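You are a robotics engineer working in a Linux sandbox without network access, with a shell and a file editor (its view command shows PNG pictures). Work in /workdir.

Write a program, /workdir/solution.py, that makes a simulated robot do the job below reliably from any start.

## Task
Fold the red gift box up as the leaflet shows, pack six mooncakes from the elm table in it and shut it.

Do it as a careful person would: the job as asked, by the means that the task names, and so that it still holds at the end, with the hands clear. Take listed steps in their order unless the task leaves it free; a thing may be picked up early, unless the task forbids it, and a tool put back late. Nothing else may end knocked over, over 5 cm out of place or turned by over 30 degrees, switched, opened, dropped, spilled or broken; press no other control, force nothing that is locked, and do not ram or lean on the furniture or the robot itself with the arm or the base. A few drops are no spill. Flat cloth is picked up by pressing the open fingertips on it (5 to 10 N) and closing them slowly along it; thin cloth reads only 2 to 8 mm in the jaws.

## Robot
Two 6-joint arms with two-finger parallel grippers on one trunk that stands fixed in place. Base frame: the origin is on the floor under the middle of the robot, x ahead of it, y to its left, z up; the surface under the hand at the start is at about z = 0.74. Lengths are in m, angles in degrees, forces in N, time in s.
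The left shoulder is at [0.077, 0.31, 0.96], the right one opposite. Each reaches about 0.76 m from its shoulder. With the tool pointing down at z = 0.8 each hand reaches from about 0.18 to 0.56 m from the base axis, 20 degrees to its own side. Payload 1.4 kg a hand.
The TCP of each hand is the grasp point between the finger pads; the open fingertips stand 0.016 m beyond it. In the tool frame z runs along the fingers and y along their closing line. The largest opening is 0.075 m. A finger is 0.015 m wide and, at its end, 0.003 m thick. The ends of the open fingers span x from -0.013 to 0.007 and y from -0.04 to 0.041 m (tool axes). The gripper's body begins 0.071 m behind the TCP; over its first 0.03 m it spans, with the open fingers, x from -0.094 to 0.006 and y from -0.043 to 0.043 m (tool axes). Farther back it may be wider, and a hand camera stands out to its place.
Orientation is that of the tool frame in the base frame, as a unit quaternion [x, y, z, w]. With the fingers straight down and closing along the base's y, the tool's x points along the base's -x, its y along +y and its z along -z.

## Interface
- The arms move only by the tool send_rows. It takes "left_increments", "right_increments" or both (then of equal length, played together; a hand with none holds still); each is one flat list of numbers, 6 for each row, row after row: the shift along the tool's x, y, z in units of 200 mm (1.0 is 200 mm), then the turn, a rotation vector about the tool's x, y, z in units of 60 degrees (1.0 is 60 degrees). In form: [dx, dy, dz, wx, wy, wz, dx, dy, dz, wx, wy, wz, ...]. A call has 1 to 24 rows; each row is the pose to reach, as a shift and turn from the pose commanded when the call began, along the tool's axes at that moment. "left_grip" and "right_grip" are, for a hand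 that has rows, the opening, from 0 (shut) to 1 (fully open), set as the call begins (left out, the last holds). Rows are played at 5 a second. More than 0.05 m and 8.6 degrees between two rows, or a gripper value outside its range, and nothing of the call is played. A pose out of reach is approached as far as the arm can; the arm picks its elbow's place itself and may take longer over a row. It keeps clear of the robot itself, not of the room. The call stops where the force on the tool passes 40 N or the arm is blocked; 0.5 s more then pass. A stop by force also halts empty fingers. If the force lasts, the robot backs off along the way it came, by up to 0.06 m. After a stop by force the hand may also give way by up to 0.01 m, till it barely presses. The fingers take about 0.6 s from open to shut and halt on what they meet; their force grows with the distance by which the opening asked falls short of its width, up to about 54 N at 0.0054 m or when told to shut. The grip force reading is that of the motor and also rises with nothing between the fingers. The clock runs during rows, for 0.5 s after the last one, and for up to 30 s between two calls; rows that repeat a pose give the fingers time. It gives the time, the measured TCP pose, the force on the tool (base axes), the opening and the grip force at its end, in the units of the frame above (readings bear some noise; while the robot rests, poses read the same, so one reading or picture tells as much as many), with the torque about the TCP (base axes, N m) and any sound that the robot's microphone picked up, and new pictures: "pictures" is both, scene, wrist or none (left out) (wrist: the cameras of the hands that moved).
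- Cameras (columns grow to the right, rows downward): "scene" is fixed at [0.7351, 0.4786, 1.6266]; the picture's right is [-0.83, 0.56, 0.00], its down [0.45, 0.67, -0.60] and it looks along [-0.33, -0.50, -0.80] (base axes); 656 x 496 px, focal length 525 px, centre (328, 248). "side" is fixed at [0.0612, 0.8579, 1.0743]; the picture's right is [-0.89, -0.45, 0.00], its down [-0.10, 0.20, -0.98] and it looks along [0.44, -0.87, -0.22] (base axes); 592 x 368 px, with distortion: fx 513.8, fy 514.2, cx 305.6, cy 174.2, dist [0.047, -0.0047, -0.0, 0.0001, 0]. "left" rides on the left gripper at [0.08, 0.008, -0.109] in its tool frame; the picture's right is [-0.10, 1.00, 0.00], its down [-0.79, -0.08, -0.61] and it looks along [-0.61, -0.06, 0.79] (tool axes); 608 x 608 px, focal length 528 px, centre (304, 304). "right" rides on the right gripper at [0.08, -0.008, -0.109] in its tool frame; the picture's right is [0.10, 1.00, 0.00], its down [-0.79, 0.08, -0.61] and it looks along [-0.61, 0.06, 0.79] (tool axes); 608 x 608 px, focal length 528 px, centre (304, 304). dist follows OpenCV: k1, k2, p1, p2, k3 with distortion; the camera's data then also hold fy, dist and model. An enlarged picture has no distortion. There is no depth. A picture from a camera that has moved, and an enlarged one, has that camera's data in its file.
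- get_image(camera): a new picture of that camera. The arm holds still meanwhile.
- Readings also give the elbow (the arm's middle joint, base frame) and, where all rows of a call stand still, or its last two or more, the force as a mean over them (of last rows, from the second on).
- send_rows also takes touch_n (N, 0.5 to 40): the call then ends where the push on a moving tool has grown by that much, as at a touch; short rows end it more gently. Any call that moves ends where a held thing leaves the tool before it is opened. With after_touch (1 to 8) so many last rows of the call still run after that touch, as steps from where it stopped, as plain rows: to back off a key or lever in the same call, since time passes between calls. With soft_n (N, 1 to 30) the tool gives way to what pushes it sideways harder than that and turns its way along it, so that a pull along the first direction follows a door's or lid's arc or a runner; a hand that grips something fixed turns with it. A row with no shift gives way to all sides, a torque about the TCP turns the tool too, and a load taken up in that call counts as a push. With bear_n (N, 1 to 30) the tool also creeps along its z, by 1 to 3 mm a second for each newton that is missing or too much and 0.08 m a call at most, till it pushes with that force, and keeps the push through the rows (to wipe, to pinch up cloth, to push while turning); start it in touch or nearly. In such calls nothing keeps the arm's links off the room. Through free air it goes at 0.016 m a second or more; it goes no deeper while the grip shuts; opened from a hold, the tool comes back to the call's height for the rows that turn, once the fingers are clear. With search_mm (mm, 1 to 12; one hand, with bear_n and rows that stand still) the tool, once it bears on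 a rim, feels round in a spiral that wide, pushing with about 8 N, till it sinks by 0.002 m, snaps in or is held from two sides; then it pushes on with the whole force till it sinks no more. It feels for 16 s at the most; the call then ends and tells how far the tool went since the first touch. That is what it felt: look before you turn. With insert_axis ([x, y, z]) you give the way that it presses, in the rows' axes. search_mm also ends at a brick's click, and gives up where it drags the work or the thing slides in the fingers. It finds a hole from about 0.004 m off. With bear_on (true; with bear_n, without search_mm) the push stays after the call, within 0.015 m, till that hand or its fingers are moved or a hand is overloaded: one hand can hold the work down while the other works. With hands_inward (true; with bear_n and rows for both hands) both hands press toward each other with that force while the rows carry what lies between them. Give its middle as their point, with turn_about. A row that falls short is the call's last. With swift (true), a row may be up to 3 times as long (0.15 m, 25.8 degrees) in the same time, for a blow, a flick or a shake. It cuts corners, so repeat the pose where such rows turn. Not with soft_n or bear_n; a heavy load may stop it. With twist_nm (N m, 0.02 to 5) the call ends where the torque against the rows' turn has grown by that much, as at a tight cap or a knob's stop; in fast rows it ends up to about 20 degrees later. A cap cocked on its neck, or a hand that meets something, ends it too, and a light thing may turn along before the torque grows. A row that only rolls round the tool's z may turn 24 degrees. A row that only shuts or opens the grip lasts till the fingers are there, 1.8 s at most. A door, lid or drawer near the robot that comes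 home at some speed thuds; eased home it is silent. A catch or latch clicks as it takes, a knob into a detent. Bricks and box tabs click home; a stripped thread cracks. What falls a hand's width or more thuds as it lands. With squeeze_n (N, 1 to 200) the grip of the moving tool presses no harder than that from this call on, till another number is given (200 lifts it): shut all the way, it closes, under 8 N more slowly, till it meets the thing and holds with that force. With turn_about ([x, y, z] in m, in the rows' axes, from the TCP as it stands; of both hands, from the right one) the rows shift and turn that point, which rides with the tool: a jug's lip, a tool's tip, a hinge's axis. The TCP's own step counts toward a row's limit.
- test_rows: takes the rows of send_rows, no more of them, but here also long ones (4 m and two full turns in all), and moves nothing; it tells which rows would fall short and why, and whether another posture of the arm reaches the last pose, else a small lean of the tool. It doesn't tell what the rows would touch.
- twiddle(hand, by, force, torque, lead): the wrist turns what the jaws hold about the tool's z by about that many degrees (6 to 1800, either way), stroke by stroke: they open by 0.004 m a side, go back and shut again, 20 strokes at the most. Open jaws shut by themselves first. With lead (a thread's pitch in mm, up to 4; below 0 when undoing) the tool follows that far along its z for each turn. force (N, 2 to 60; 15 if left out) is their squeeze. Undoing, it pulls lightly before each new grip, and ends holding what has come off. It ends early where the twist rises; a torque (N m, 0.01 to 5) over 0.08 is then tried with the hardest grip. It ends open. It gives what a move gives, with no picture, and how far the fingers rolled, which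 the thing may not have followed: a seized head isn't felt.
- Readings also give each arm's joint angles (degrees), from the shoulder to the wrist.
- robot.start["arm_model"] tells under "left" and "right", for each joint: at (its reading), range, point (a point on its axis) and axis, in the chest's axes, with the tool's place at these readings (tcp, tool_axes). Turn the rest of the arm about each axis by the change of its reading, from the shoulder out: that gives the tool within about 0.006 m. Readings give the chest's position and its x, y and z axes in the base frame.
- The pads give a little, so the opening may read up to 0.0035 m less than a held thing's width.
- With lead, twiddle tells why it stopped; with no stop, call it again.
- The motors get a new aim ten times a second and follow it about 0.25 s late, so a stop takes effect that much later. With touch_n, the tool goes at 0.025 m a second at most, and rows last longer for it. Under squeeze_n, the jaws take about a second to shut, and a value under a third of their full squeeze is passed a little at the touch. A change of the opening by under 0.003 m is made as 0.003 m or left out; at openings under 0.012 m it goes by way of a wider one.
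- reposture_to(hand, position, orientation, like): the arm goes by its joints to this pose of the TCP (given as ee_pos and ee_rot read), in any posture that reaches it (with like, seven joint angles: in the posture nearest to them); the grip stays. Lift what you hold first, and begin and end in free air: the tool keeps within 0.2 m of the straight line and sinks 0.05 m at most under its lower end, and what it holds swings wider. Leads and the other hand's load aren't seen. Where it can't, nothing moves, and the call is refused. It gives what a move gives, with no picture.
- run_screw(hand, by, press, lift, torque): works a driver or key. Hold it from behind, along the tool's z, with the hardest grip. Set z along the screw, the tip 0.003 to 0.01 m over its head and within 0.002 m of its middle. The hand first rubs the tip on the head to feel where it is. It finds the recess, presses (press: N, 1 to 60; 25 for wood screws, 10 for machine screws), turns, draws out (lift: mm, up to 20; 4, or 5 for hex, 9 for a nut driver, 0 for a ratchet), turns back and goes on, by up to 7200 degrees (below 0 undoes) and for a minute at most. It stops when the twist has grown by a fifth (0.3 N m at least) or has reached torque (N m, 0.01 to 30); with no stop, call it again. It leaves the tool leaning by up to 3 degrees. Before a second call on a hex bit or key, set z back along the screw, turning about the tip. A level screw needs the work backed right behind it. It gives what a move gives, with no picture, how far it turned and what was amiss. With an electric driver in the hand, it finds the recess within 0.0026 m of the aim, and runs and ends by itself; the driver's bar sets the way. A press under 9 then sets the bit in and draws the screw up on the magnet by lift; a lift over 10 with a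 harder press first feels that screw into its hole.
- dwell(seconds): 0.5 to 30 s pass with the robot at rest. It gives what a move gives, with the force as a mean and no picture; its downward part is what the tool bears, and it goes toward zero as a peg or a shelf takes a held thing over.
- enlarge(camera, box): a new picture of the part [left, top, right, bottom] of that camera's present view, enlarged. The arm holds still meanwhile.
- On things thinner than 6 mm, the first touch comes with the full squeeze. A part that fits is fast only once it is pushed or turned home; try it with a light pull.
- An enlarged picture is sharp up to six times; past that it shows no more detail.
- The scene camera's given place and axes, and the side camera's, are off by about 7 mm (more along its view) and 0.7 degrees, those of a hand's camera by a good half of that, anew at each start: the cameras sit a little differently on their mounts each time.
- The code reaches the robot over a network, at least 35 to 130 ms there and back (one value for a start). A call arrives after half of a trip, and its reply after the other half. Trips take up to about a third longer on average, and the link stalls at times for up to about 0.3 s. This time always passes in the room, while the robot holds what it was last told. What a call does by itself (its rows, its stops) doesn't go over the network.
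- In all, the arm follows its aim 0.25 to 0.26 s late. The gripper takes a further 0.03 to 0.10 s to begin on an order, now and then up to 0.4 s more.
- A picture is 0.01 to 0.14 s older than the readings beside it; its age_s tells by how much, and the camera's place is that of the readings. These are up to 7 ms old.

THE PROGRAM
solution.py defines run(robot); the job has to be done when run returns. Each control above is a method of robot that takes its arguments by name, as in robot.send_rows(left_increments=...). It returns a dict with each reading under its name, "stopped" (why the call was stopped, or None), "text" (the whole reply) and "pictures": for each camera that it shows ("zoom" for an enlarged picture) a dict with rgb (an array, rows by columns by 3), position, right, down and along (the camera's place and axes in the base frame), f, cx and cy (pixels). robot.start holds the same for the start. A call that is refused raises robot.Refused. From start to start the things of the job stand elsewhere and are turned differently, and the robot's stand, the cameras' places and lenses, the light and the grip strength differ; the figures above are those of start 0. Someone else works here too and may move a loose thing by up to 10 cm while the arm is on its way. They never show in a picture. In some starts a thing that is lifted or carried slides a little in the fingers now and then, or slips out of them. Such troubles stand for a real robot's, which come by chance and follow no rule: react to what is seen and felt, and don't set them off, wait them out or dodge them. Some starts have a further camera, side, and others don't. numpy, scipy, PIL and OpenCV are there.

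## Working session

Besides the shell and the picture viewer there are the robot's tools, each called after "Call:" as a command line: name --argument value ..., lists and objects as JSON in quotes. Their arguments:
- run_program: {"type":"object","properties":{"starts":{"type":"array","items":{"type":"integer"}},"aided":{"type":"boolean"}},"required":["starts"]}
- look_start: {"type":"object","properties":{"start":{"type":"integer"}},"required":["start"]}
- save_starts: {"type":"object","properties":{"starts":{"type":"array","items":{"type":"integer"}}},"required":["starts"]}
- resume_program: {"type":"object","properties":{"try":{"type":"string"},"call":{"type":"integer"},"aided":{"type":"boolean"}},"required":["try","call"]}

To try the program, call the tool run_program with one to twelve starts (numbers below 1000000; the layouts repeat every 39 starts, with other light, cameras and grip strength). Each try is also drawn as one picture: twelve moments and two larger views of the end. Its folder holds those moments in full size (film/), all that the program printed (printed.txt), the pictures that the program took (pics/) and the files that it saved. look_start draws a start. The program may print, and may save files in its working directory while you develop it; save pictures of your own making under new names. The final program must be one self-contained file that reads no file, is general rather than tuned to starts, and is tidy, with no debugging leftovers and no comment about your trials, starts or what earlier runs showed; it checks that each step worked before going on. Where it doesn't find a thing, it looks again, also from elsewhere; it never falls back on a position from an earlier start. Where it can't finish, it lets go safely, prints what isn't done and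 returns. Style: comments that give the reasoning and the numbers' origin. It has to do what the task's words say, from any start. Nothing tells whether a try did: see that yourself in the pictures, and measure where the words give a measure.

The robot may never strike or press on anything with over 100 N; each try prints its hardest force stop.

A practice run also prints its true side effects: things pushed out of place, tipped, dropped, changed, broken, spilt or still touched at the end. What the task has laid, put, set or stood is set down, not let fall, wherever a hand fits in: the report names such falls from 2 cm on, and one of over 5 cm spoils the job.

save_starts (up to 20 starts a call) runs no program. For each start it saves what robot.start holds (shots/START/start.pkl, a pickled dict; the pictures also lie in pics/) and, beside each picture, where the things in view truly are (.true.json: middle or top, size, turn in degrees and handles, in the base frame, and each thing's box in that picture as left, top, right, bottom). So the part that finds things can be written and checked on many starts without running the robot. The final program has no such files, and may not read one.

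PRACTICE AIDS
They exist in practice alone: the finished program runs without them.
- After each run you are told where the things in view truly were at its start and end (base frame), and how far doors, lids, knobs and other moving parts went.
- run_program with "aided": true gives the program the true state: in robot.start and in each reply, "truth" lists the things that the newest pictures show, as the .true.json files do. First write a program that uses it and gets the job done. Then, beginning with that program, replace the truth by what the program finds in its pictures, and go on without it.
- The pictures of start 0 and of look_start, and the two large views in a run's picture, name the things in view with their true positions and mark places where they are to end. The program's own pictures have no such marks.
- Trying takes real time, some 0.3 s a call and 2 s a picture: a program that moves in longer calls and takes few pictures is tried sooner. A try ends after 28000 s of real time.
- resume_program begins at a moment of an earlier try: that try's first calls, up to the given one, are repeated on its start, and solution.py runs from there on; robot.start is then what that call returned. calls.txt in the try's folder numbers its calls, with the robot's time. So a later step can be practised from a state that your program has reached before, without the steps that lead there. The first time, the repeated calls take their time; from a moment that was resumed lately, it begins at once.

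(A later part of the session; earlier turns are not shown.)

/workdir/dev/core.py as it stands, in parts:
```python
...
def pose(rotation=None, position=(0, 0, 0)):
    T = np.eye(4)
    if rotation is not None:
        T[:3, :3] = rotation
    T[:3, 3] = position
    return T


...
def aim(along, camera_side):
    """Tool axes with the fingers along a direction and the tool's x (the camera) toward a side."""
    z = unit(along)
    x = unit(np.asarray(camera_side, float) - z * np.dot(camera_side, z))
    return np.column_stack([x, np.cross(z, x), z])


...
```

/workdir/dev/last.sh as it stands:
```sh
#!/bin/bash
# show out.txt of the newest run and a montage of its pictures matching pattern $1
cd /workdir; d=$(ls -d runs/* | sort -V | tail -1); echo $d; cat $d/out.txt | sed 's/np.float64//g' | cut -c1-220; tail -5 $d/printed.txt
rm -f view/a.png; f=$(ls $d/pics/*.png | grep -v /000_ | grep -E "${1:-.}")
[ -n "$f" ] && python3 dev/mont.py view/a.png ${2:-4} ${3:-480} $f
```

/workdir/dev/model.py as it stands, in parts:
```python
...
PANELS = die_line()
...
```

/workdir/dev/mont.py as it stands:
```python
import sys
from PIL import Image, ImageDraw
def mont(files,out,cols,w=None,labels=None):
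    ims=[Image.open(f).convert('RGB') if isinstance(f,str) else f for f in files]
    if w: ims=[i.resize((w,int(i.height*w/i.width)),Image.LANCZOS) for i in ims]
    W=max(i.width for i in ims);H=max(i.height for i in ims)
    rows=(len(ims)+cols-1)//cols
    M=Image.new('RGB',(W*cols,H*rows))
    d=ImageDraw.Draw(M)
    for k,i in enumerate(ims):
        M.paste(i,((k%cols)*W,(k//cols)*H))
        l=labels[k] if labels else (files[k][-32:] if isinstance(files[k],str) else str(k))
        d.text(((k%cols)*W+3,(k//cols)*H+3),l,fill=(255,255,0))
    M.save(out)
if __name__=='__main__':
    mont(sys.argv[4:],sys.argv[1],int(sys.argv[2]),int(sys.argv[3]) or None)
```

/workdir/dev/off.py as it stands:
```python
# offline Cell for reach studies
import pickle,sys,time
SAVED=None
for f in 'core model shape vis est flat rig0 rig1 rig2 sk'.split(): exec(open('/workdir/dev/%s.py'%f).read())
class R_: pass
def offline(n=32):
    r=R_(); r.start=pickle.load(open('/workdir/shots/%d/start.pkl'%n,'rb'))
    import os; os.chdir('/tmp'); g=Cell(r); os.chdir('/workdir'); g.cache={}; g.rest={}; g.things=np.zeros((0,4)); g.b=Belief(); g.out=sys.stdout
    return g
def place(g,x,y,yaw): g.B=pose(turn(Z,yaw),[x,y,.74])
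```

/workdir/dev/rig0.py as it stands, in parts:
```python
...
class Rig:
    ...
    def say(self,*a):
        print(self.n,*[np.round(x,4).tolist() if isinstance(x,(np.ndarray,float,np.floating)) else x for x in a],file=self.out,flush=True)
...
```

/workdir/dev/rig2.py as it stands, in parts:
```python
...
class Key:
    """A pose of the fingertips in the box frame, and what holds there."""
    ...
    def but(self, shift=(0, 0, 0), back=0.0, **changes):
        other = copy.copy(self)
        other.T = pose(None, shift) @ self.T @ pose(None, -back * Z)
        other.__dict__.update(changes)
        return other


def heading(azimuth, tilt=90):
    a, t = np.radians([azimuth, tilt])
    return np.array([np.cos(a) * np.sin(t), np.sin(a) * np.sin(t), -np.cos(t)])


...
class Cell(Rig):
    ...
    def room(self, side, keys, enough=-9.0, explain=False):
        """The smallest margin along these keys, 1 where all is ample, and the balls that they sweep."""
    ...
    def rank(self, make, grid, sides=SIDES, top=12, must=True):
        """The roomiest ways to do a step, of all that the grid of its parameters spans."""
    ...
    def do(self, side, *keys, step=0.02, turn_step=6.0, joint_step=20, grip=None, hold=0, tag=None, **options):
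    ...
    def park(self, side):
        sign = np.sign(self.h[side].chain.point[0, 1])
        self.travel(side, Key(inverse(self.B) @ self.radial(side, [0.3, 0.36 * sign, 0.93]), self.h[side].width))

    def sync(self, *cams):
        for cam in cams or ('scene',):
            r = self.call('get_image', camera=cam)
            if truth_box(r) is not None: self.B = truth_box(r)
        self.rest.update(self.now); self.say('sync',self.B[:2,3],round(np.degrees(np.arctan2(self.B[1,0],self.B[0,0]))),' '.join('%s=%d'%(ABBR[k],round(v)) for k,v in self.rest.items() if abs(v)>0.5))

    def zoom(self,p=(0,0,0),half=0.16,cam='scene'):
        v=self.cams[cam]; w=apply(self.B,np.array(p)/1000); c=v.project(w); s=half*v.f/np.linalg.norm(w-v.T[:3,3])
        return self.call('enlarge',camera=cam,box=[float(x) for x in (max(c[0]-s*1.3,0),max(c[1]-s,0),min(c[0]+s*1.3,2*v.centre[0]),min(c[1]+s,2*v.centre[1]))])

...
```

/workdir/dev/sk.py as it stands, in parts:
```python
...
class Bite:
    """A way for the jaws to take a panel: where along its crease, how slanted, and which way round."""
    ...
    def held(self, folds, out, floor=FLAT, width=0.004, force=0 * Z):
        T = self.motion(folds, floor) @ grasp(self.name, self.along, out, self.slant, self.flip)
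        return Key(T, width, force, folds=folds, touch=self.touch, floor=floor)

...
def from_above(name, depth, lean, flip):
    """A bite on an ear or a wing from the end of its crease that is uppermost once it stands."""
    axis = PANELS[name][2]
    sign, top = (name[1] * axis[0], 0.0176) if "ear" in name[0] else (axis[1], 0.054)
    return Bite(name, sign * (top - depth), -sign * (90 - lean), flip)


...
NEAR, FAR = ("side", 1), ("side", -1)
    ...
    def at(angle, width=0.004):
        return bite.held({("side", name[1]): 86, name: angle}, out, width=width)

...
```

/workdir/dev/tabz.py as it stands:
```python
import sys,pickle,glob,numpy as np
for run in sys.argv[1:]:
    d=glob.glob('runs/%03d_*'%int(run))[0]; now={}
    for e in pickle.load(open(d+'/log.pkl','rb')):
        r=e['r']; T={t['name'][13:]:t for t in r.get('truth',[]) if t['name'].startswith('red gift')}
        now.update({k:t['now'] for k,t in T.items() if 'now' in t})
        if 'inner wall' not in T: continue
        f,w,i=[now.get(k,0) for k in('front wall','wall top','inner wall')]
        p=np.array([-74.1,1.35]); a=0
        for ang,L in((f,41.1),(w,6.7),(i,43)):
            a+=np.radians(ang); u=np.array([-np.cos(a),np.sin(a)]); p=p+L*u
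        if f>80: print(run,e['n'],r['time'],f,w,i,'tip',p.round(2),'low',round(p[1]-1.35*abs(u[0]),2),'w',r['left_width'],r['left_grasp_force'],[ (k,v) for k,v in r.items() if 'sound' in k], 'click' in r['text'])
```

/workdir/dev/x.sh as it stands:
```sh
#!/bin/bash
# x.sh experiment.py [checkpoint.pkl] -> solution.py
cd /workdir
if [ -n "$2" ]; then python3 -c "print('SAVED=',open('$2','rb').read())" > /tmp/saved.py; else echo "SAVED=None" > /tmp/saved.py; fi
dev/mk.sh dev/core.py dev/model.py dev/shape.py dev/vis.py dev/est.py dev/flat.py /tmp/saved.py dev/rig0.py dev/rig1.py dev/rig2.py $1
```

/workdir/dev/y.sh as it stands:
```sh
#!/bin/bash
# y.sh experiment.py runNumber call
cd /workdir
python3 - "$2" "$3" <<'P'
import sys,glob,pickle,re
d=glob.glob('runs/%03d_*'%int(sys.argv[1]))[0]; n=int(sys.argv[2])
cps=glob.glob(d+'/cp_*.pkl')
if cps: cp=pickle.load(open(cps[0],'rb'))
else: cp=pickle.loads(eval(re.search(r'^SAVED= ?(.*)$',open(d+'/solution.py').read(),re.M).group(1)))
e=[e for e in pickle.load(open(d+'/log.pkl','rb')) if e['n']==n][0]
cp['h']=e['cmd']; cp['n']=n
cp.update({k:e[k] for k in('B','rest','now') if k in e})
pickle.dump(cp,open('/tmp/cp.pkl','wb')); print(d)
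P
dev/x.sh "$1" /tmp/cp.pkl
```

Call:
resume_program --try "070_start32" --call 157 --aided true

```text
start 32: the program ran to its end; ended at 406 s after 8 calls; force stops 0; side effects: cake box is still touched; picture: runs/071_start32/film.png
truly, at the start (base frame, m): red gift box middle [0.422, 0.037, 0.741], turned -179.0 degrees; mooncake middle [0.487, -0.297, 0.753], turned -10.0 degrees; red gift box inside top [0.422, 0.035, 0.743], turned -179.0 degrees; mooncake middle [0.638, -0.2, 0.753], turned 44.0 degrees; mooncake middle [0.501, 0.286, 0.753], turned -73.0 degrees; mooncake middle [0.642, 0.145, 0.753], turned 20.0 degrees; mooncake middle [0.407, -0.313, 0.753], turned -39.0 degrees; mooncake middle [0.353, 0.274, 0.753], turned -104.0 degrees; red gift box right lid wing middle [0.317, -0.152, 0.741], turned to 0.0 degrees (shut 90.0, open 0.0); red gift box right back ear middle [0.306, -0.059, 0.741], turned to 0.0 degrees (shut 90.0, open 0.0); red gift box lid middle [0.425, -0.147, 0.741], turned to 0.0 degrees (shut 90.0, open 0.0); red gift box back wall middle [0.423, -0.058, 0.741], turned to -0.0 degrees (shut 90.0, open 0.0); red gift box right side middle [0.305, 0.035, 0.741], turned to 0.0 degrees (shut 90.0, open 0.0); red gift box lid flap middle [0.426, -0.233, 0.741], turned to 0.0 degrees (shut 90.0, open 0.0); green lead middle [0.393, 0.445, 0.742]; wide green plug middle [0.372, 0.559, 0.744], turned -107.0 degrees
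truly, at the end (base frame, m): red gift box middle [0.433, 0.041, 0.741], turned -170.0 degrees; mooncake middle [0.487, -0.297, 0.753], turned -10.0 degrees; red gift box inside top [0.433, 0.04, 0.743], turned -170.0 degrees; mooncake middle [0.646, -0.211, 0.753], turned 39.0 degrees; mooncake middle [0.501, 0.286, 0.753], turned -73.0 degrees; mooncake middle [0.642, 0.145, 0.753], turned 20.0 degrees; mooncake middle [0.407, -0.313, 0.753], turned -39.0 degrees; mooncake middle [0.353, 0.274, 0.753], turned -104.0 degrees; red gift box front wall middle [0.42, 0.114, 0.762], turned to 89.6 degrees (shut 90.0, open 0.0); red gift box inner wall middle [0.421, 0.107, 0.765], turned to 107.7 degrees (shut 90.0, open 0.0); red gift box wall top middle [0.42, 0.111, 0.784], turned to 70.0 degrees (shut 90.0, open 0.0); red gift box right front ear middle [0.351, 0.098, 0.762], turned to 89.5 degrees (shut 90.0, open 0.0); red gift box left side middle [0.528, 0.059, 0.762], turned to 90.9 degrees (shut 90.0, open 0.0); red gift box right side middle [0.338, 0.024, 0.762], turned to 90.1 degrees (shut 90.0, open 0.0); red gift box left back ear middle [0.519, -0.021, 0.761], turned to 75.5 degrees (shut 90.0, open 0.0); red gift box right back ear middle [0.374, -0.047, 0.762], turned to 76.1 degrees (shut 90.0, open 0.0)
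truly, parts that move: red gift box right lid wing turns from 90 (shut) to 0 (open) degrees: 0 at the start, 0 to 0.1 on the way, 0.1 at the end; red gift box right back ear turns from 90 (shut) to 0 (open) degrees: 0 at the start, 0 to 76.2 on the way, 76.1 at the end; red gift box lid turns from 90 (shut) to 0 (open) degrees: 0 at the start, 0 to 0 on the way, 0 at the end; red gift box back wall turns from 90 (shut) to 0 (open) degrees: -0 at the start, -0 to 0.1 on the way, 0.1 at the end; red gift box right side turns from 90 (shut) to 0 (open) degrees: 0 at the start, 0 to 91.9 on the way, 90.1 at the end; red gift box lid flap turns from 90 (shut) to 0 (open) degrees: 0 at the start, 0 to 0.2 on the way, 0.2 at the end; red gift box inner wall turns from 90 (shut) to 0 (open) degrees: 2.8 at the start, 2.8 to 109.2 on the way, 107.7 at the end; red gift box wall top turns from 90 (shut) to 0 (open) degrees: 59.9 at the start, 59.9 to 98.9 on the way, 70 at the end
```

```bash
cd /workdir; dev/last.sh zzz; python3 dev/tabz.py 71
```

```text
runs/071_start32
158 squeeze 7 l err [0, 0, 0] F [0, -1, -2] w 12 4 box [0, 5] 0 (1, 0) fw=90 iw=106 lbe=76 lfe=90 ls=91 rfe=90 rs=91 wt=70
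159 squeeze 10 l err [0, 0, 0] F [0, -1, -2] w 9 12 box [0, 5] 0 (1, 0) fw=90 iw=109 lbe=76 lfe=90 ls=91 rfe=90 rs=90 wt=71
160 squeeze 14 l err [0, 0, 0] F [0, -1, -2] w 9 12 box [0, 5] 0 (1, 0) fw=90 iw=109 lbe=76 lfe=90 ls=91 rfe=90 rs=90 wt=71
161 squeeze 20 l err [0, 0, 0] F [0, -1, -3] w 8 39 box [0, 5] 0 (1, 0) fw=90 iw=109 lbe=76 lfe=90 ls=91 rfe=90 rs=90 wt=71
162 less l err [0, 0, 0] F [0, -1, -3] w 8 38 box [0, 5] 0 (1, 0) fw=90 iw=109 lbe=76 lfe=90 ls=91 rfe=90 rs=90 wt=71
163 open l err [0, 0, 0] F [0, 0, -3] w 14 0 box [0, 5] 0 (1, 0) fw=90 iw=108 lbe=76 lfe=90 ls=91 rfe=90 rs=90 wt=70
164 open l err [0, 0, 0] F [0, 0, -3] w 30 0 box [0, 7] 0 (0, 0) fw=90 iw=108 lbe=76 lfe=90 ls=91 rfe=90 rs=90 wt=70
165 real 58 cpu 2
165 checkpoint end call 165
71 158 389.6 89.5 70.3 106.1 tip [-65.1    1.87] low 1.78 w 0.0115 4.3 [] False
71 159 392.2 89.9 70.9 109.2 tip [-67.84   1.65] low 1.65 w 0.009 11.6 [] False
71 160 394.8 89.9 71.0 109.2 tip [-67.92   1.64] low 1.64 w 0.009 11.8 [] False
71 161 397.4 89.9 71.0 109.2 tip [-67.92   1.64] low 1.64 w 0.0085 38.8 [] False
71 162 400.0 89.9 71.0 109.2 tip [-67.92   1.64] low 1.64 w 0.0085 38.4 [] False
71 163 403.1 89.6 70.0 107.9 tip [-66.23   1.83] low 1.77 w 0.0136 0.3 [] False
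71 164 405.9 89.6 70.0 107.7 tip [-66.08   1.83] low 1.77 w 0.0295 0.2 [] FalseTraceback (most recent call last):
  File "/workdir/dev/tabz.py", line 12, in <module>
    if f>80: print(run,e['n'],r['time'],f,w,i,'tip',p.round(2),'low',round(p[1]-1.35*abs(u[0]),2),'w',r['left_width'],r['left_grasp_force'],[ (k,v) for k,v in r.items() if 'sound' in k], 'click' in r['text'])
                              ~^^^^^^^^
KeyError: 'time'
```

```bash
cd /workdir; sed -i "s/r\['time'\]/r.get('time')/; s/r\['left_width'\],r\['left_grasp_force'\]/r.get('left_width'),r.get('left_grasp_force')/" dev/tabz.py
cat > dev/e42.py <<'E'
def work(g):
    side='left'
    g.sync()
    here=Key(g.at(side),.03)
    g.do(side,here.but(.07*Z),tag='up')
    def make(az):
        k=Key(pose(aim(-Z,heading(az)),[0,-.068,.046]),0,-30*Z,touch=('front','rim','inner'))
        return [k,k.but(.02*Z,force=0*Z)]
    found=g.rank(make,[[90,-90]],[side]); g.say([(round(f[0],2),f[2]) for f in found])
    k,up=found[0][3]
    g.do(side,up,grip=0,hold=2,tag='over',pictures='wrist')
    for f in (3,10,18,26,34):
        g.do(side,k.but(force=-f*Z),step=.004,hold=6,tag='push %d'%f,pictures='wrist')
    g.do(side,k.but(force=0*Z),up,step=.01,tag='off',pictures='wrist')
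    g.park('left'); g.sync(); g.zoom((0,-60,0),.1)
E
dev/y.sh "dev/sk.py dev/e42.py" 71 164
```

```text
runs/071_start32
```

Call:
resume_program --try "071_start32" --call 164 --aided true

```text
start 32: the program ran to its end; ended at 434 s after 12 calls; force stops 0; side effects: none; picture: runs/072_start32/film.png
truly, at the start (base frame, m): red gift box middle [0.422, 0.037, 0.741], turned -179.0 degrees; mooncake middle [0.487, -0.297, 0.753], turned -10.0 degrees; red gift box inside top [0.422, 0.035, 0.743], turned -179.0 degrees; mooncake middle [0.638, -0.2, 0.753], turned 44.0 degrees; mooncake middle [0.501, 0.286, 0.753], turned -73.0 degrees; mooncake middle [0.642, 0.145, 0.753], turned 20.0 degrees; mooncake middle [0.407, -0.313, 0.753], turned -39.0 degrees; mooncake middle [0.353, 0.274, 0.753], turned -104.0 degrees; red gift box right lid wing middle [0.317, -0.152, 0.741], turned to 0.0 degrees (shut 90.0, open 0.0); red gift box right back ear middle [0.306, -0.059, 0.741], turned to 0.0 degrees (shut 90.0, open 0.0); red gift box lid middle [0.425, -0.147, 0.741], turned to 0.0 degrees (shut 90.0, open 0.0); red gift box back wall middle [0.423, -0.058, 0.741], turned to -0.0 degrees (shut 90.0, open 0.0); red gift box right side middle [0.305, 0.035, 0.741], turned to 0.0 degrees (shut 90.0, open 0.0); red gift box lid flap middle [0.426, -0.233, 0.741], turned to 0.0 degrees (shut 90.0, open 0.0); green lead middle [0.393, 0.445, 0.742]; wide green plug middle [0.372, 0.559, 0.744], turned -107.0 degrees
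truly, at the end (base frame, m): red gift box middle [0.433, 0.041, 0.742], turned -170.0 degrees; mooncake middle [0.487, -0.297, 0.753], turned -10.0 degrees; red gift box inside top [0.433, 0.04, 0.743], turned -170.0 degrees; mooncake middle [0.646, -0.211, 0.753], turned 39.0 degrees; mooncake middle [0.501, 0.286, 0.753], turned -73.0 degrees; mooncake middle [0.642, 0.145, 0.753], turned 20.0 degrees; mooncake middle [0.407, -0.313, 0.753], turned -39.0 degrees; mooncake middle [0.353, 0.274, 0.753], turned -104.0 degrees; green lead middle [0.393, 0.445, 0.742]; yellow lead middle [0.473, 0.445, 0.742]; red gift box right lid wing middle [0.361, -0.162, 0.742], turned to 0.1 degrees (shut 90.0, open 0.0); red gift box lid flap middle [0.481, -0.224, 0.742], turned to 0.2 degrees (shut 90.0, open 0.0); red gift box wall top middle [0.42, 0.111, 0.784], turned to 70.9 degrees (shut 90.0, open 0.0); wide yellow plug middle [0.452, 0.559, 0.744], turned -21.0 degrees; red gift box front wall middle [0.42, 0.115, 0.762], turned to 89.4 degrees (shut 90.0, open 0.0); red gift box inner wall middle [0.421, 0.107, 0.765], turned to 105.1 degrees (shut 90.0, open 0.0)
truly, parts that move: red gift box right lid wing turns from 90 (shut) to 0 (open) degrees: 0 at the start, 0 to 0.1 on the way, 0.1 at the end; red gift box right back ear turns from 90 (shut) to 0 (open) degrees: 0 at the start, 0 to 76.1 on the way, 76.1 at the end; red gift box lid turns from 90 (shut) to 0 (open) degrees: 0 at the start, 0 to 0 on the way, -0 at the end; red gift box back wall turns from 90 (shut) to 0 (open) degrees: -0 at the start, -0 to -0 on the way, 0 at the end; red gift box right side turns from 90 (shut) to 0 (open) degrees: 0 at the start, 0 to 90.7 on the way, 89.7 at the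 end; red gift box lid flap turns from 90 (shut) to 0 (open) degrees: 0 at the start, 0 to 0.2 on the way, 0.2 at the end; red gift box front wall turns from 90 (shut) to 0 (open) degrees: 89.4 at the start, 89.4 to 89.9 on the way, 89.4 at the end; red gift box inner wall turns from 90 (shut) to 0 (open) degrees: 106 at the start, 105 to 109.2 on the way, 105.1 at the end
```

```bash
cd /workdir; dev/last.sh "left|zoom" 4 400; python3 dev/tabz.py 72
```

```text
runs/072_start32
165 sync [0.433, 0.041] -170 rbe=76 rs=90 rfe=90 fw=90 wt=70 iw=108 lfe=90 ls=91 llw=1 lbe=76
166 up l err [0, 1, -2] F [0, 0, 1] w 30 0 box [0, 0] 0 (0, 0) fw=90 iw=107 lbe=76 ls=91 rbe=76 rs=90 wt=70
166 [(1.2, [-90]), ((-0.72), [90])]
167 over l err [-1, -1, 1] F [0, 0, 0] w 0 46 box [0, 0] 0 (0, 0) fw=90 iw=107 lbe=76 ls=91 rbe=76 rs=90 wt=70
168 push 3 l err [1, -1, 0] F [0, 0, -3] w 0 46 box [0, 0] 0 (0, 0) fw=90 iw=107 lbe=76 ls=91 rbe=76 rs=90 wt=70
169 push 10 l err [2, 0, -1] F [-1, 0, -10] w 0 46 box [0, 0] 0 (0, 0) fw=90 iw=106 lbe=76 ls=91 rbe=76 rs=90 wt=71
170 push 18 l err [3, -1, -2] F [0, 0, -17] w 0 46 box [0, 0] 0 (0, 0) fw=90 iw=106 lbe=76 ls=91 rbe=76 rs=90 wt=71
171 push 26 l err [3, -1, -3] F [0, 0, -25] w 0 46 box [0, 0] 0 (0, 0) fw=89 iw=105 lbe=76 ls=91 rbe=76 rs=90 wt=71
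172 push 34 l err [6, -3, -9] F [0, 0, -31] w 0 47 box [0, 0] 0 (0, 0) fw=89 iw=105 lbe=76 ls=91 rbe=76 rs=90 wt=71
173 off l err [-1, -1, -3] F [0, 0, 1] w 0 46 box [0, 0] 0 (1, 0) fw=89 iw=105 lbe=76 ls=91 rbe=76 rs=90 wt=71
175 sync [0.433, 0.041] -170 rbe=76 rs=90 rfe=90 fw=89 wt=71 iw=105 lfe=90 ls=91 llw=1 lbe=76
176 real 66 cpu 2
176 checkpoint end call 176
72 165 None 89.6 70.0 107.7 tip [-66.08   1.83] low 1.77 w None None [] False
72 166 407.4 89.6 70.2 107.4 tip [-66.     1.81] low 1.75 w 0.0295 0.1 [] False
72 167 411.6 89.6 70.2 107.4 tip [-66.     1.81] low 1.75 w 0.0 45.7 [] False
72 168 415.0 89.6 70.3 107.1 tip [-65.84   1.81] low 1.74 w 0.0 45.7 [] False
72 169 417.8 89.5 70.7 106.5 tip [-65.68   1.79] low 1.71 w 0.0 46.3 [] False
72 170 420.8 89.5 71.0 105.9 tip [-65.44   1.77] low 1.69 w 0.0 45.9 [] False
72 171 423.8 89.4 71.2 105.4 tip [-65.21   1.78] low 1.68 w 0.0 46.4 [] False
72 172 426.8 89.4 71.4 105.0 tip [-65.05   1.77] low 1.67 w 0.0 46.6 [] False
72 173 430.0 89.4 70.9 105.1 tip [-64.77   1.84] low 1.74 w 0.0 45.9 [] False
72 174 433.8 89.4 70.9 105.1 tip [-64.77   1.84] low 1.74 w 0.0 46.5 [] False
72 175 None 89.4 70.9 105.1 tip [-64.77   1.84] low 1.74 w None None [] False
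72 176 None 89.4 70.9 105.1 tip [-64.77   1.84] low 1.74 w None None [] False
```

View /workdir/view/a.png

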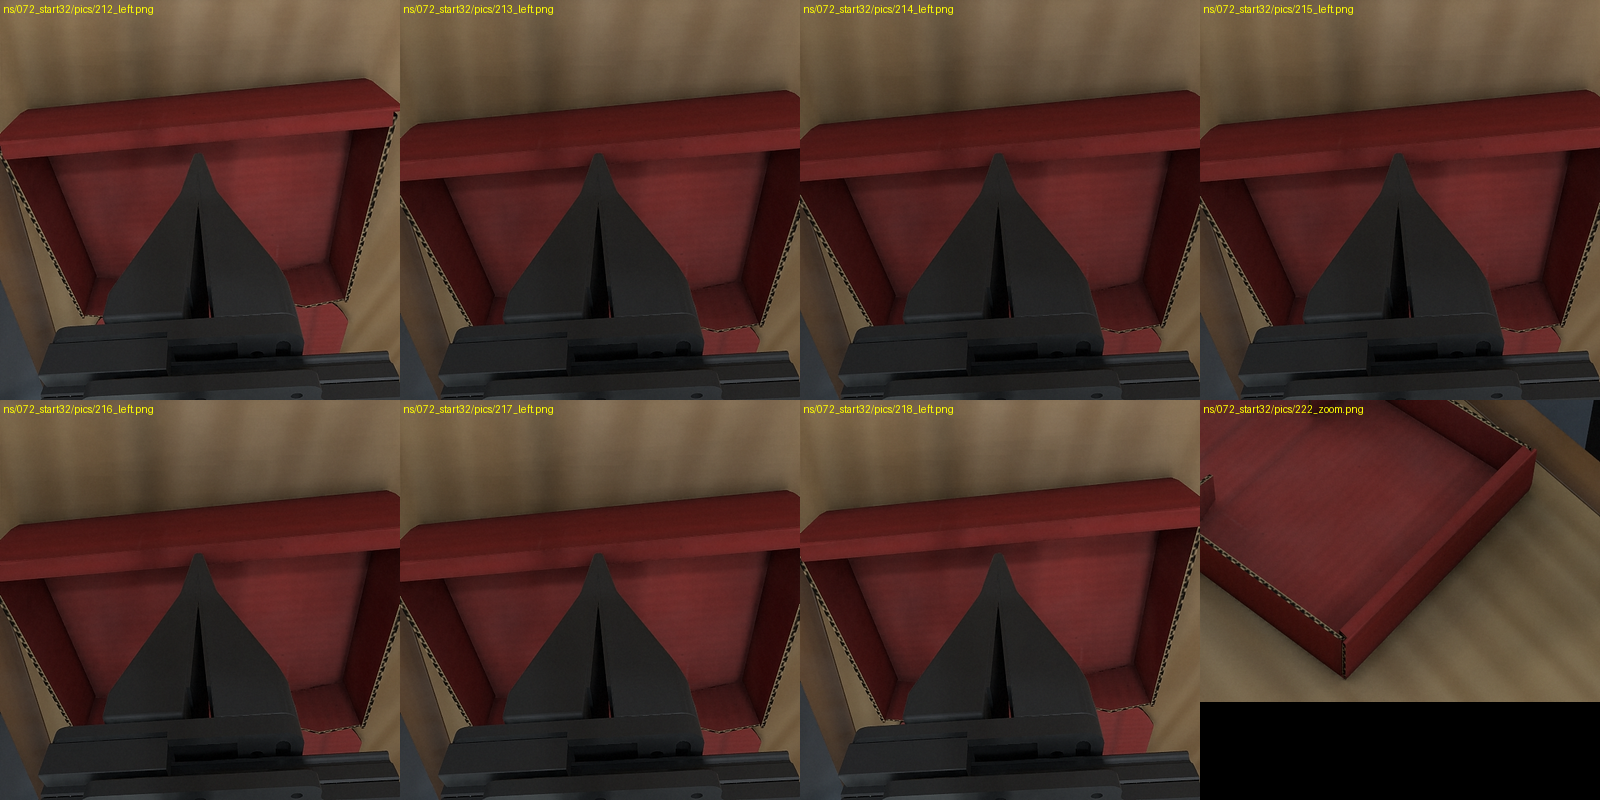

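```bash
cd /workdir; cat > dev/e43.py <<'E'
def work(g):
    side='left'; h=g.h[side]
    g.sync()
    here=Key(g.at(side),.03)
    g.say(here.T[:3,3])
    k=here.but(); k.T[1:3,3]=-.071,.026
    g.do(side,k,tag='up',hold=1)
    g.do(side,k,grip=0,squeeze_n=10,hold=10,tag='clamp')
    for f in (6,12,18,24):
        g.do(side,k.but(force=-f*Z),step=.004,hold=4,tag='push %d'%f)
    g.do(side,Key(g.at(side)),grip=.014,squeeze_n=200,hold=5,tag='open')
    g.do(side,Key(g.at(side)),grip=.03,hold=5,tag='open',pictures='wrist')
E
dev/y.sh "dev/sk.py dev/e43.py" 71 164
```

```text
runs/071_start32
```

Call:
resume_program --try "071_start32" --call 164 --aided true

```text
start 32: the program ran to its end; ended at 424 s after 9 calls; force stops 0; side effects: none; picture: runs/073_start32/film.png
truly, at the start (base frame, m): red gift box middle [0.422, 0.037, 0.741], turned -179.0 degrees; mooncake middle [0.487, -0.297, 0.753], turned -10.0 degrees; red gift box inside top [0.422, 0.035, 0.743], turned -179.0 degrees; mooncake middle [0.638, -0.2, 0.753], turned 44.0 degrees; mooncake middle [0.501, 0.286, 0.753], turned -73.0 degrees; mooncake middle [0.642, 0.145, 0.753], turned 20.0 degrees; mooncake middle [0.407, -0.313, 0.753], turned -39.0 degrees; mooncake middle [0.353, 0.274, 0.753], turned -104.0 degrees; red gift box right lid wing middle [0.317, -0.152, 0.741], turned to 0.0 degrees (shut 90.0, open 0.0); red gift box right back ear middle [0.306, -0.059, 0.741], turned to 0.0 degrees (shut 90.0, open 0.0); red gift box lid middle [0.425, -0.147, 0.741], turned to 0.0 degrees (shut 90.0, open 0.0); red gift box back wall middle [0.423, -0.058, 0.741], turned to -0.0 degrees (shut 90.0, open 0.0); red gift box right side middle [0.305, 0.035,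 0.741], turned to 0.0 degrees (shut 90.0, open 0.0); red gift box lid flap middle [0.426, -0.233, 0.741], turned to 0.0 degrees (shut 90.0, open 0.0); green lead middle [0.393, 0.445, 0.742]; wide green plug middle [0.372, 0.559, 0.744], turned -107.0 degrees
truly, at the end (base frame, m): red gift box middle [0.435, 0.041, 0.742], turned -169.0 degrees; mooncake middle [0.487, -0.297, 0.753], turned -10.0 degrees; red gift box inside top [0.435, 0.04, 0.743], turned -169.0 degrees; mooncake middle [0.646, -0.211, 0.753], turned 39.0 degrees; mooncake middle [0.501, 0.286, 0.753], turned -73.0 degrees; mooncake middle [0.642, 0.145, 0.753], turned 20.0 degrees; mooncake middle [0.407, -0.313, 0.753], turned -39.0 degrees; mooncake middle [0.353, 0.274, 0.753], turned -104.0 degrees; red gift box front wall middle [0.421, 0.114, 0.762], turned to 89.3 degrees (shut 90.0, open 0.0); red gift box inner wall middle [0.423, 0.107, 0.763], turned to 97.3 degrees (shut 90.0, open 0.0); red gift box wall top middle [0.422, 0.111, 0.783], turned to 81.6 degrees (shut 90.0, open 0.0); red gift box left side middle [0.53, 0.059, 0.762], turned to 90.6 degrees (shut 90.0, open 0.0); red gift box right side middle [0.34, 0.024, 0.762], turned to 88.7 degrees (shut 90.0, open 0.0); red gift box left back ear middle [0.521, -0.02, 0.762], turned to 75.4 degrees (shut 90.0, open 0.0); red gift box right back ear middle [0.376, -0.047, 0.762], turned to 76.0 degrees (shut 90.0, open 0.0); red gift box back wall middle [0.452, -0.052, 0.742], turned to -0.0 degrees (shut 90.0, open 0.0)
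truly, parts that move: red gift box right lid wing turns from 90 (shut) to 0 (open) degrees: 0 at the start, 0 to 0 on the way, 0 at the end; red gift box right back ear turns from 90 (shut) to 0 (open) degrees: 0 at the start, 0 to 76.1 on the way, 76 at the end; red gift box lid turns from 90 (shut) to 0 (open) degrees: 0 at the start, 0 to 0 on the way, 0 at the end; red gift box back wall turns from 90 (shut) to 0 (open) degrees: -0 at the start, -0 to 0.2 on the way, -0 at the end; red gift box right side turns from 90 (shut) to 0 (open) degrees: 0 at the start, 0 to 90.1 on the way, 88.7 at the end; red gift box lid flap turns from 90 (shut) to 0 (open) degrees: 0 at the start, 0 to 0 on the way, 0 at the end; red gift box front wall turns from 90 (shut) to 0 (open) degrees: 89.6 at the start, 89.3 to 90.4 on the way, 89.3 at the end; red gift box inner wall turns from 90 (shut) to 0 (open) degrees: 107.7 at the start, 97.3 to 110.2 on the way, 97.3 at the end
```

```bash
cd /workdir; dev/last.sh zzz; python3 dev/tabz.py 73
```

```text
runs/073_start32
165 sync [0.433, 0.041] -170 rbe=76 rs=90 rfe=90 fw=90 wt=70 iw=108 lfe=90 ls=91 llw=1 lbe=76
165 [0.0006, -0.0781, 0.0028]
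166 up l err [1, -1, -3] F [0, 0, 1] w 30 0 box [0, 0] 0 (1, 0) fw=90 iw=107 lbe=76 ls=91 rbe=76 rs=90 wt=70
167 clamp l err [0, 0, 0] F [0, 0, 0] w 9 12 box [-1, 1] 1 (2, 0) fw=90 iw=110 lbe=76 ls=91 rbe=76 rs=89 wt=70
168 push 6 l err [0, -1, -2] F [0, 0, -5] w 9 12 box [-1, 1] 1 (1, 0) fw=90 iw=108 lbe=76 ls=91 rbe=76 rs=89 wt=72
169 push 12 l err [-1, -1, -4] F [0, 0, -10] w 9 13 box [-1, 1] 1 (0, 0) fw=90 iw=101 lbe=76 ls=91 rbe=76 rs=89 wt=79
170 heard click, click
170 push 18 l err [-1, -2, -6] F [0, 0, -16] w 9 13 box [-1, 1] 1 (0, 0) fw=90 iw=100 lbe=76 ls=91 rbe=76 rs=89 wt=80
171 push 24 l err [-1, -2, -25] F [0, -1, -14] w 9 10 box [-2, 1] 0 (0, 0) fw=90 iw=99 lbe=75 ls=91 rbe=76 rs=89 wt=82
172 open l err [0, 0, 2] F [0, 0, -1] w 14 0 box [-2, 0] 1 (1, 0) fw=89 iw=97 lbe=75 ls=91 rbe=76 rs=89 wt=82
173 open l err [-1, 0, 0] F [0, 0, 0] w 30 0 box [-2, 0] 1 (1, 0) fw=89 iw=97 lbe=75 ls=91 rbe=76 rs=89 wt=82
173 real 53 cpu 2
173 checkpoint end call 173
73 165 None 89.6 70.0 107.7 tip [-66.08   1.83] low 1.77 w None None [] False
73 166 407.2 89.6 70.2 107.4 tip [-66.     1.81] low 1.75 w 0.0295 0.1 [] False
73 167 411.3 90.0 69.8 110.2 tip [-67.81   1.76] low 1.76 w 0.0091 11.6 [] False
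73 168 413.5 89.9 71.8 108.3 tip [-67.81   1.55] low 1.55 w 0.0091 12.4 [] False
73 169 415.7 89.8 79.1 101.4 tip [-67.89   0.74] low 0.73 w 0.0092 13.3 [] False
73 170 417.9 89.9 80.3 100.2 tip [-67.87   0.59] low 0.58 w 0.0092 13.3 [] True
73 171 420.0 90.4 81.5 99.0 tip [-67.86   0.4 ] low 0.38 w 0.0092 9.6 [] False
73 172 422.2 89.3 81.6 97.3 tip [-66.64   0.53] low 0.49 w 0.0143 0.1 [] False
73 173 424.0 89.3 81.6 97.3 tip [-66.64   0.53] low 0.49 w 0.0302 0.0 [] False
```

```bash
cd /workdir
cat > /tmp/t.py <<'E'
exec(open('/workdir/dev/off.py').read())
g=offline()
g.rest={'front':90,'rim':82,'inner':97,NEAR:90,FAR:90,('front ear',1):90,('front ear',-1):90,('back ear',1):76,('back ear',-1):76,'back':50,'lid':2}
def wing(s,over,depth,lean,flip,first,out):
    name=('wing',s); b=from_above(name,depth,lean,flip)
    at=lambda a,w=.004: b.held({name:a},out,width=w)
    return [at(first,.03),at(70),at(over),at(85,.022).but(back=.04)]
for x,y,yaw in ((.435,.04,191),(.38,.04,190),(.38,.04,170),(.38,0.04,180),(.34,.06,180)):
    place(g,x,y,yaw)
    for s in (1,-1):
      for over in (125,142):
        f=g.rank(functools.partial(wing,s,over),[[.018],[0,15,30,45,60,75],[1,-1],[0,20],[.02]],top=3,must=False)
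        print(x,y,yaw,s,over,[(round(k[0],2),k[1],k[2][1:4],g.room(k[1],k[3],explain=True)[1]) for k in f[:2]])
E
python3 /tmp/t.py | sed 's/np.float64//g'
```

```text
0.435 0.04 191 1 125 []
0.435 0.04 191 1 142 []
0.435 0.04 191 -1 125 []
0.435 0.04 191 -1 142 []
0.38 0.04 190 1 125 []
0.38 0.04 190 1 142 []
0.38 0.04 190 -1 125 []
0.38 0.04 190 -1 142 []
0.38 0.04 170 1 125 []
0.38 0.04 170 1 142 []
0.38 0.04 170 -1 125 []
0.38 0.04 170 -1 142 []
0.38 0.04 180 1 125 []
0.38 0.04 180 1 142 []
0.38 0.04 180 -1 125 []
0.38 0.04 180 -1 142 []
0.34 0.06 180 1 125 []
0.34 0.06 180 1 142 []
0.34 0.06 180 -1 125 []
0.34 0.06 180 -1 142 []
```

```bash
cd /workdir; cat > /tmp/t.py <<'E'
exec(open('/workdir/dev/off.py').read())
g=offline()
g.rest={'front':90,'rim':82,'inner':97,NEAR:90,FAR:90,('front ear',1):90,('front ear',-1):90,('back ear',1):76,('back ear',-1):76,'back':50,'lid':2}
def wing(s,over,depth,lean,flip,first,out):
    name=('wing',s); b=from_above(name,depth,lean,flip)
    at=lambda a,w=.004: b.held({'back':g.rest['back'],'lid':g.rest['lid'],name:a},out,width=w)
    return [at(first,.03),at(70),at(over),at(85,.022).but(back=.04)]
for back in (50,80):
  g.rest['back']=back
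  for x,y,yaw in ((.435,.04,191),(.38,.04,190),(.38,.04,170),(.34,.06,180)):
    place(g,x,y,yaw)
    for s in (1,-1):
      for over in (125,142):
        f=g.rank(functools.partial(wing,s,over),[[.018],[0,15,30,45,60,75],[1,-1],[0,20],[.02]],top=3,must=False)
        print(back,x,y,yaw,s,over,[(round(k[0],2),k[1],k[2][1:4],g.room(k[1],k[3],explain=True)[1]) for k in f[:2]])
E
python3 /tmp/t.py | sed 's/np.float64//g'
```

```text
50 0.435 0.04 191 1 125 [((-0.69), 'right', [30, 1, 0], ('joints', 2)), ((-0.69), 'right', [30, 1, 20], ('joints', 2))]
50 0.435 0.04 191 1 142 [((-1.42), 'right', [30, -1, 20], ('joints', 0))]
50 0.435 0.04 191 -1 125 []
50 0.435 0.04 191 -1 142 []
50 0.38 0.04 190 1 125 [((-0.33), 'right', [45, -1, 20], ('joints', 0)), ((-0.55), 'right', [30, -1, 20], ('joints', 0))]
50 0.38 0.04 190 1 142 [((-0.55), 'right', [30, -1, 20], ('joints', 0)), ((-1.09), 'right', [45, -1, 20], ('joints', 2))]
50 0.38 0.04 190 -1 125 []
50 0.38 0.04 190 -1 142 []
50 0.38 0.04 170 1 125 [((0.23), 'right', [30, -1, 20], ('joints', 0)), ((0.1), 'right', [15, -1, 20], ('trunk', 0))]
50 0.38 0.04 170 1 142 [((0.23), 'right', [30, -1, 20], ('joints', 0)), ((0.1), 'right', [15, -1, 20], ('trunk', 0))]
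50 0.38 0.04 170 -1 125 [((1.11), 'right', [15, 1, 0], ('joints', 0)), ((1.1), 'right', [15, 1, 20], ('joints', 0))]
50 0.38 0.04 170 -1 142 [((0.49), 'right', [15, 1, 0], ('flap', 2)), ((0.49), 'right', [15, 1, 20], ('flap', 2))]
50 0.34 0.06 180 1 125 [((-0.11), 'left', [60, 1, 20], ('trunk', 0)), ((-0.25), 'right', [0, -1, 20], ('trunk', 0))]
50 0.34 0.06 180 1 142 [((-0.33), 'right', [30, -1, 20], ('trunk', 0)), ((-0.69), 'right', [45, -1, 20], ('trunk', 0))]
50 0.34 0.06 180 -1 125 [((0.37), 'right', [15, 1, 0], ('joints', 0)), ((0.37), 'right', [15, 1, 20], ('joints', 0))]
50 0.34 0.06 180 -1 142 [((0.37), 'right', [15, 1, 0], ('joints', 0)), ((0.37), 'right', [15, 1, 20], ('joints', 0))]
80 0.435 0.04 191 1 125 [((1.11), 'left', [45, 1, 0], ('flap', 2)), ((1.11), 'left', [45, 1, 20], ('flap', 2))]
80 0.435 0.04 191 1 142 [((-0.72), 'right', [15, -1, 20], ('joints', 2)), ((-0.84), 'left', [45, 1, 0], ('joints', 2))]
80 0.435 0.04 191 -1 125 []
80 0.435 0.04 191 -1 142 []
80 0.38 0.04 190 1 125 [((1.11), 'left', [45, 1, 0], ('flap', 2)), ((1.11), 'left', [45, 1, 20], ('flap', 2))]
80 0.38 0.04 190 1 142 [((0.27), 'right', [15, -1, 20], ('joints', 0)), ((0.18), 'left', [45, 1, 0], ('flap', 2))]
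80 0.38 0.04 190 -1 125 []
80 0.38 0.04 190 -1 142 []
80 0.38 0.04 170 1 125 [((1.11), 'left', [45, 1, 0], ('flap', 2)), ((1.11), 'left', [45, 1, 20], ('flap', 2))]
80 0.38 0.04 170 1 142 [((0.26), 'right', [15, -1, 0], ('joints', 3)), ((0.26), 'right', [15, -1, 20], ('joints', 3))]
80 0.38 0.04 170 -1 125 [((-0.22), 'right', [0, 1, 0], ('joints', 3)), ((-0.22), 'right', [0, 1, 20], ('joints', 3))]
80 0.38 0.04 170 -1 142 [((-0.75), 'right', [0, 1, 0], ('flap', 2)), ((-0.75), 'right', [0, 1, 20], ('flap', 2))]
80 0.34 0.06 180 1 125 [((1.11), 'left', [45, 1, 0], ('flap', 2)), ((1.11), 'left', [45, 1, 20], ('flap', 2))]
80 0.34 0.06 180 1 142 [((0.49), 'right', [15, -1, 0], ('flap', 2)), ((0.49), 'right', [15, -1, 20], ('flap', 2))]
80 0.34 0.06 180 -1 125 [((-0.23), 'right', [0, 1, 0], ('joints', 3)), ((-0.23), 'right', [0, 1, 20], ('joints', 3))]
80 0.34 0.06 180 -1 142 [((-0.75), 'right', [0, 1, 0], ('flap', 2)), ((-0.75), 'right', [0, 1, 20], ('flap', 2))]
```

```bash
cd /workdir; cat > /tmp/t.py <<'E'
exec(open('/workdir/dev/off.py').read())
g=offline()
g.rest={'front':90,'rim':82,'inner':97,NEAR:90,FAR:90,('front ear',1):90,('front ear',-1):90,('back ear',1):76,('back ear',-1):76,'back':50,'lid':2}
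def wing(s,over,e1,slant,flip,first,e2):
    name=('wing',s); sign=PANELS[name][2][1]
    b=Bite(name,sign*0.036,-sign*slant,flip); out=.018
    at=lambda a,e,w=.004: b.held({'back':e,'lid':0,name:a},out,width=w,force=-4*Z*(e==0))
    k=at(first,e1,.035); k.folds={'back':e1}
    return [k,at(over,e2),at(85,(e1+e2)/2),at(85,e1,.022).but(back=.04)]
import sys
for e1 in (int(sys.argv[1]),):
  for x,y in ((.37,.05),(.43,.05),(.43,-.03)):
   for yaw in (150,165,180,195):
    place(g,x,y,yaw); o=[]
    for s in (1,-1):
        f=g.rank(functools.partial(wing,s,146,e1),[[0,25,45,65,85],[1,-1],[20,50],[0,25,50,80]],['right'],top=2,must=False)
        o+=[(round(k[0],2),k[2],g.room(k[1],k[3],explain=True)[1]) for k in f[:1]] or [None]
    print(e1,x,y,yaw,o,flush=True)
E
(python3 /tmp/t.py 25 > /tmp/a.txt & python3 /tmp/t.py 50 > /tmp/b.txt; wait); cat /tmp/a.txt /tmp/b.txt | sed 's/np.float64//g'
```

```text
25 0.37 0.05 150 [((-0.94), [25, -1, 50, 0], ('trunk', 0)), ((0.92), [45, 1, 20, 50], ('flap', 1))]
25 0.37 0.05 165 [((-0.94), [25, -1, 50, 0], ('trunk', 0)), ((0.77), [45, 1, 50, 50], ('joints', 0))]
25 0.37 0.05 180 [((-0.49), [45, -1, 50, 0], ('trunk', 0)), ((0.06), [65, 1, 50, 25], ('joints', 0))]
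25 0.37 0.05 195 [((-0.47), [45, 1, 50, 25], ('joints', 1)), None]
25 0.43 0.05 150 [((-0.06), [0, -1, 50, 0], ('trunk', 0)), ((0.92), [45, 1, 50, 50], ('flap', 1))]
25 0.43 0.05 165 [((0.81), [25, -1, 50, 0], ('trunk', 0)), ((0.55), [65, 1, 50, 80], ('flap', 1))]
25 0.43 0.05 180 [((0.13), [65, -1, 50, 25], ('joints', 0)), ((-0.76), [85, 1, 50, 80], ('flap', 1))]
25 0.43 0.05 195 [((-1.1), [65, -1, 50, 50], ('joints', 0)), None]
25 0.43 -0.03 150 [((-0.06), [0, -1, 50, 0], ('trunk', 0)), ((0.92), [45, 1, 50, 50], ('flap', 1))]
25 0.43 -0.03 165 [((0.27), [25, -1, 50, 0], ('joints', 0)), ((0.55), [65, 1, 50, 80], ('flap', 1))]
25 0.43 -0.03 180 [((-0.14), [45, 1, 50, 25], ('flap', 1)), ((-1.27), [85, -1, 20, 25], ('flap', 1))]
25 0.43 -0.03 195 [((-1.24), [65, 1, 20, 50], ('flap', 1)), None]
50 0.37 0.05 150 [((0.46), [65, -1, 50, 50], ('trunk', 0)), ((0.55), [65, 1, 20, 80], ('flap', 1))]
50 0.37 0.05 165 [((0.92), [45, -1, 50, 25], ('flap', 1)), ((0.55), [65, 1, 20, 80], ('flap', 1))]
50 0.37 0.05 180 [((0.88), [45, -1, 50, 25], ('joints', 1)), ((-0.76), [85, 1, 20, 50], ('flap', 1))]
50 0.37 0.05 195 [((0.55), [65, -1, 50, 50], ('flap', 1)), ((-1.29), [85, -1, 50, 25], ('flap', 0))]
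50 0.43 0.05 150 [((0.92), [45, -1, 50, 25], ('flap', 1)), ((0.55), [65, 1, 20, 50], ('flap', 1))]
50 0.43 0.05 165 [((0.92), [45, -1, 50, 25], ('flap', 1)), ((-0.76), [85, 1, 20, 25], ('flap', 1))]
50 0.43 0.05 180 [((0.55), [65, -1, 50, 50], ('flap', 1)), None]
50 0.43 0.05 195 [((-0.72), [65, -1, 50, 50], ('joints', 1)), None]
50 0.43 -0.03 150 [((0.92), [45, -1, 50, 25], ('flap', 1)), ((0.55), [65, 1, 20, 80], ('flap', 1))]
50 0.43 -0.03 165 [((0.92), [45, -1, 50, 25], ('flap', 1)), ((-0.66), [65, 1, 50, 25], ('joints', 0))]
50 0.43 -0.03 180 [((0.55), [65, -1, 50, 50], ('flap', 1)), ((-0.76), [85, 1, 50, 80], ('flap', 1))]
50 0.43 -0.03 195 [((-0.98), [65, -1, 50, 50], ('joints', 0)), None]
```

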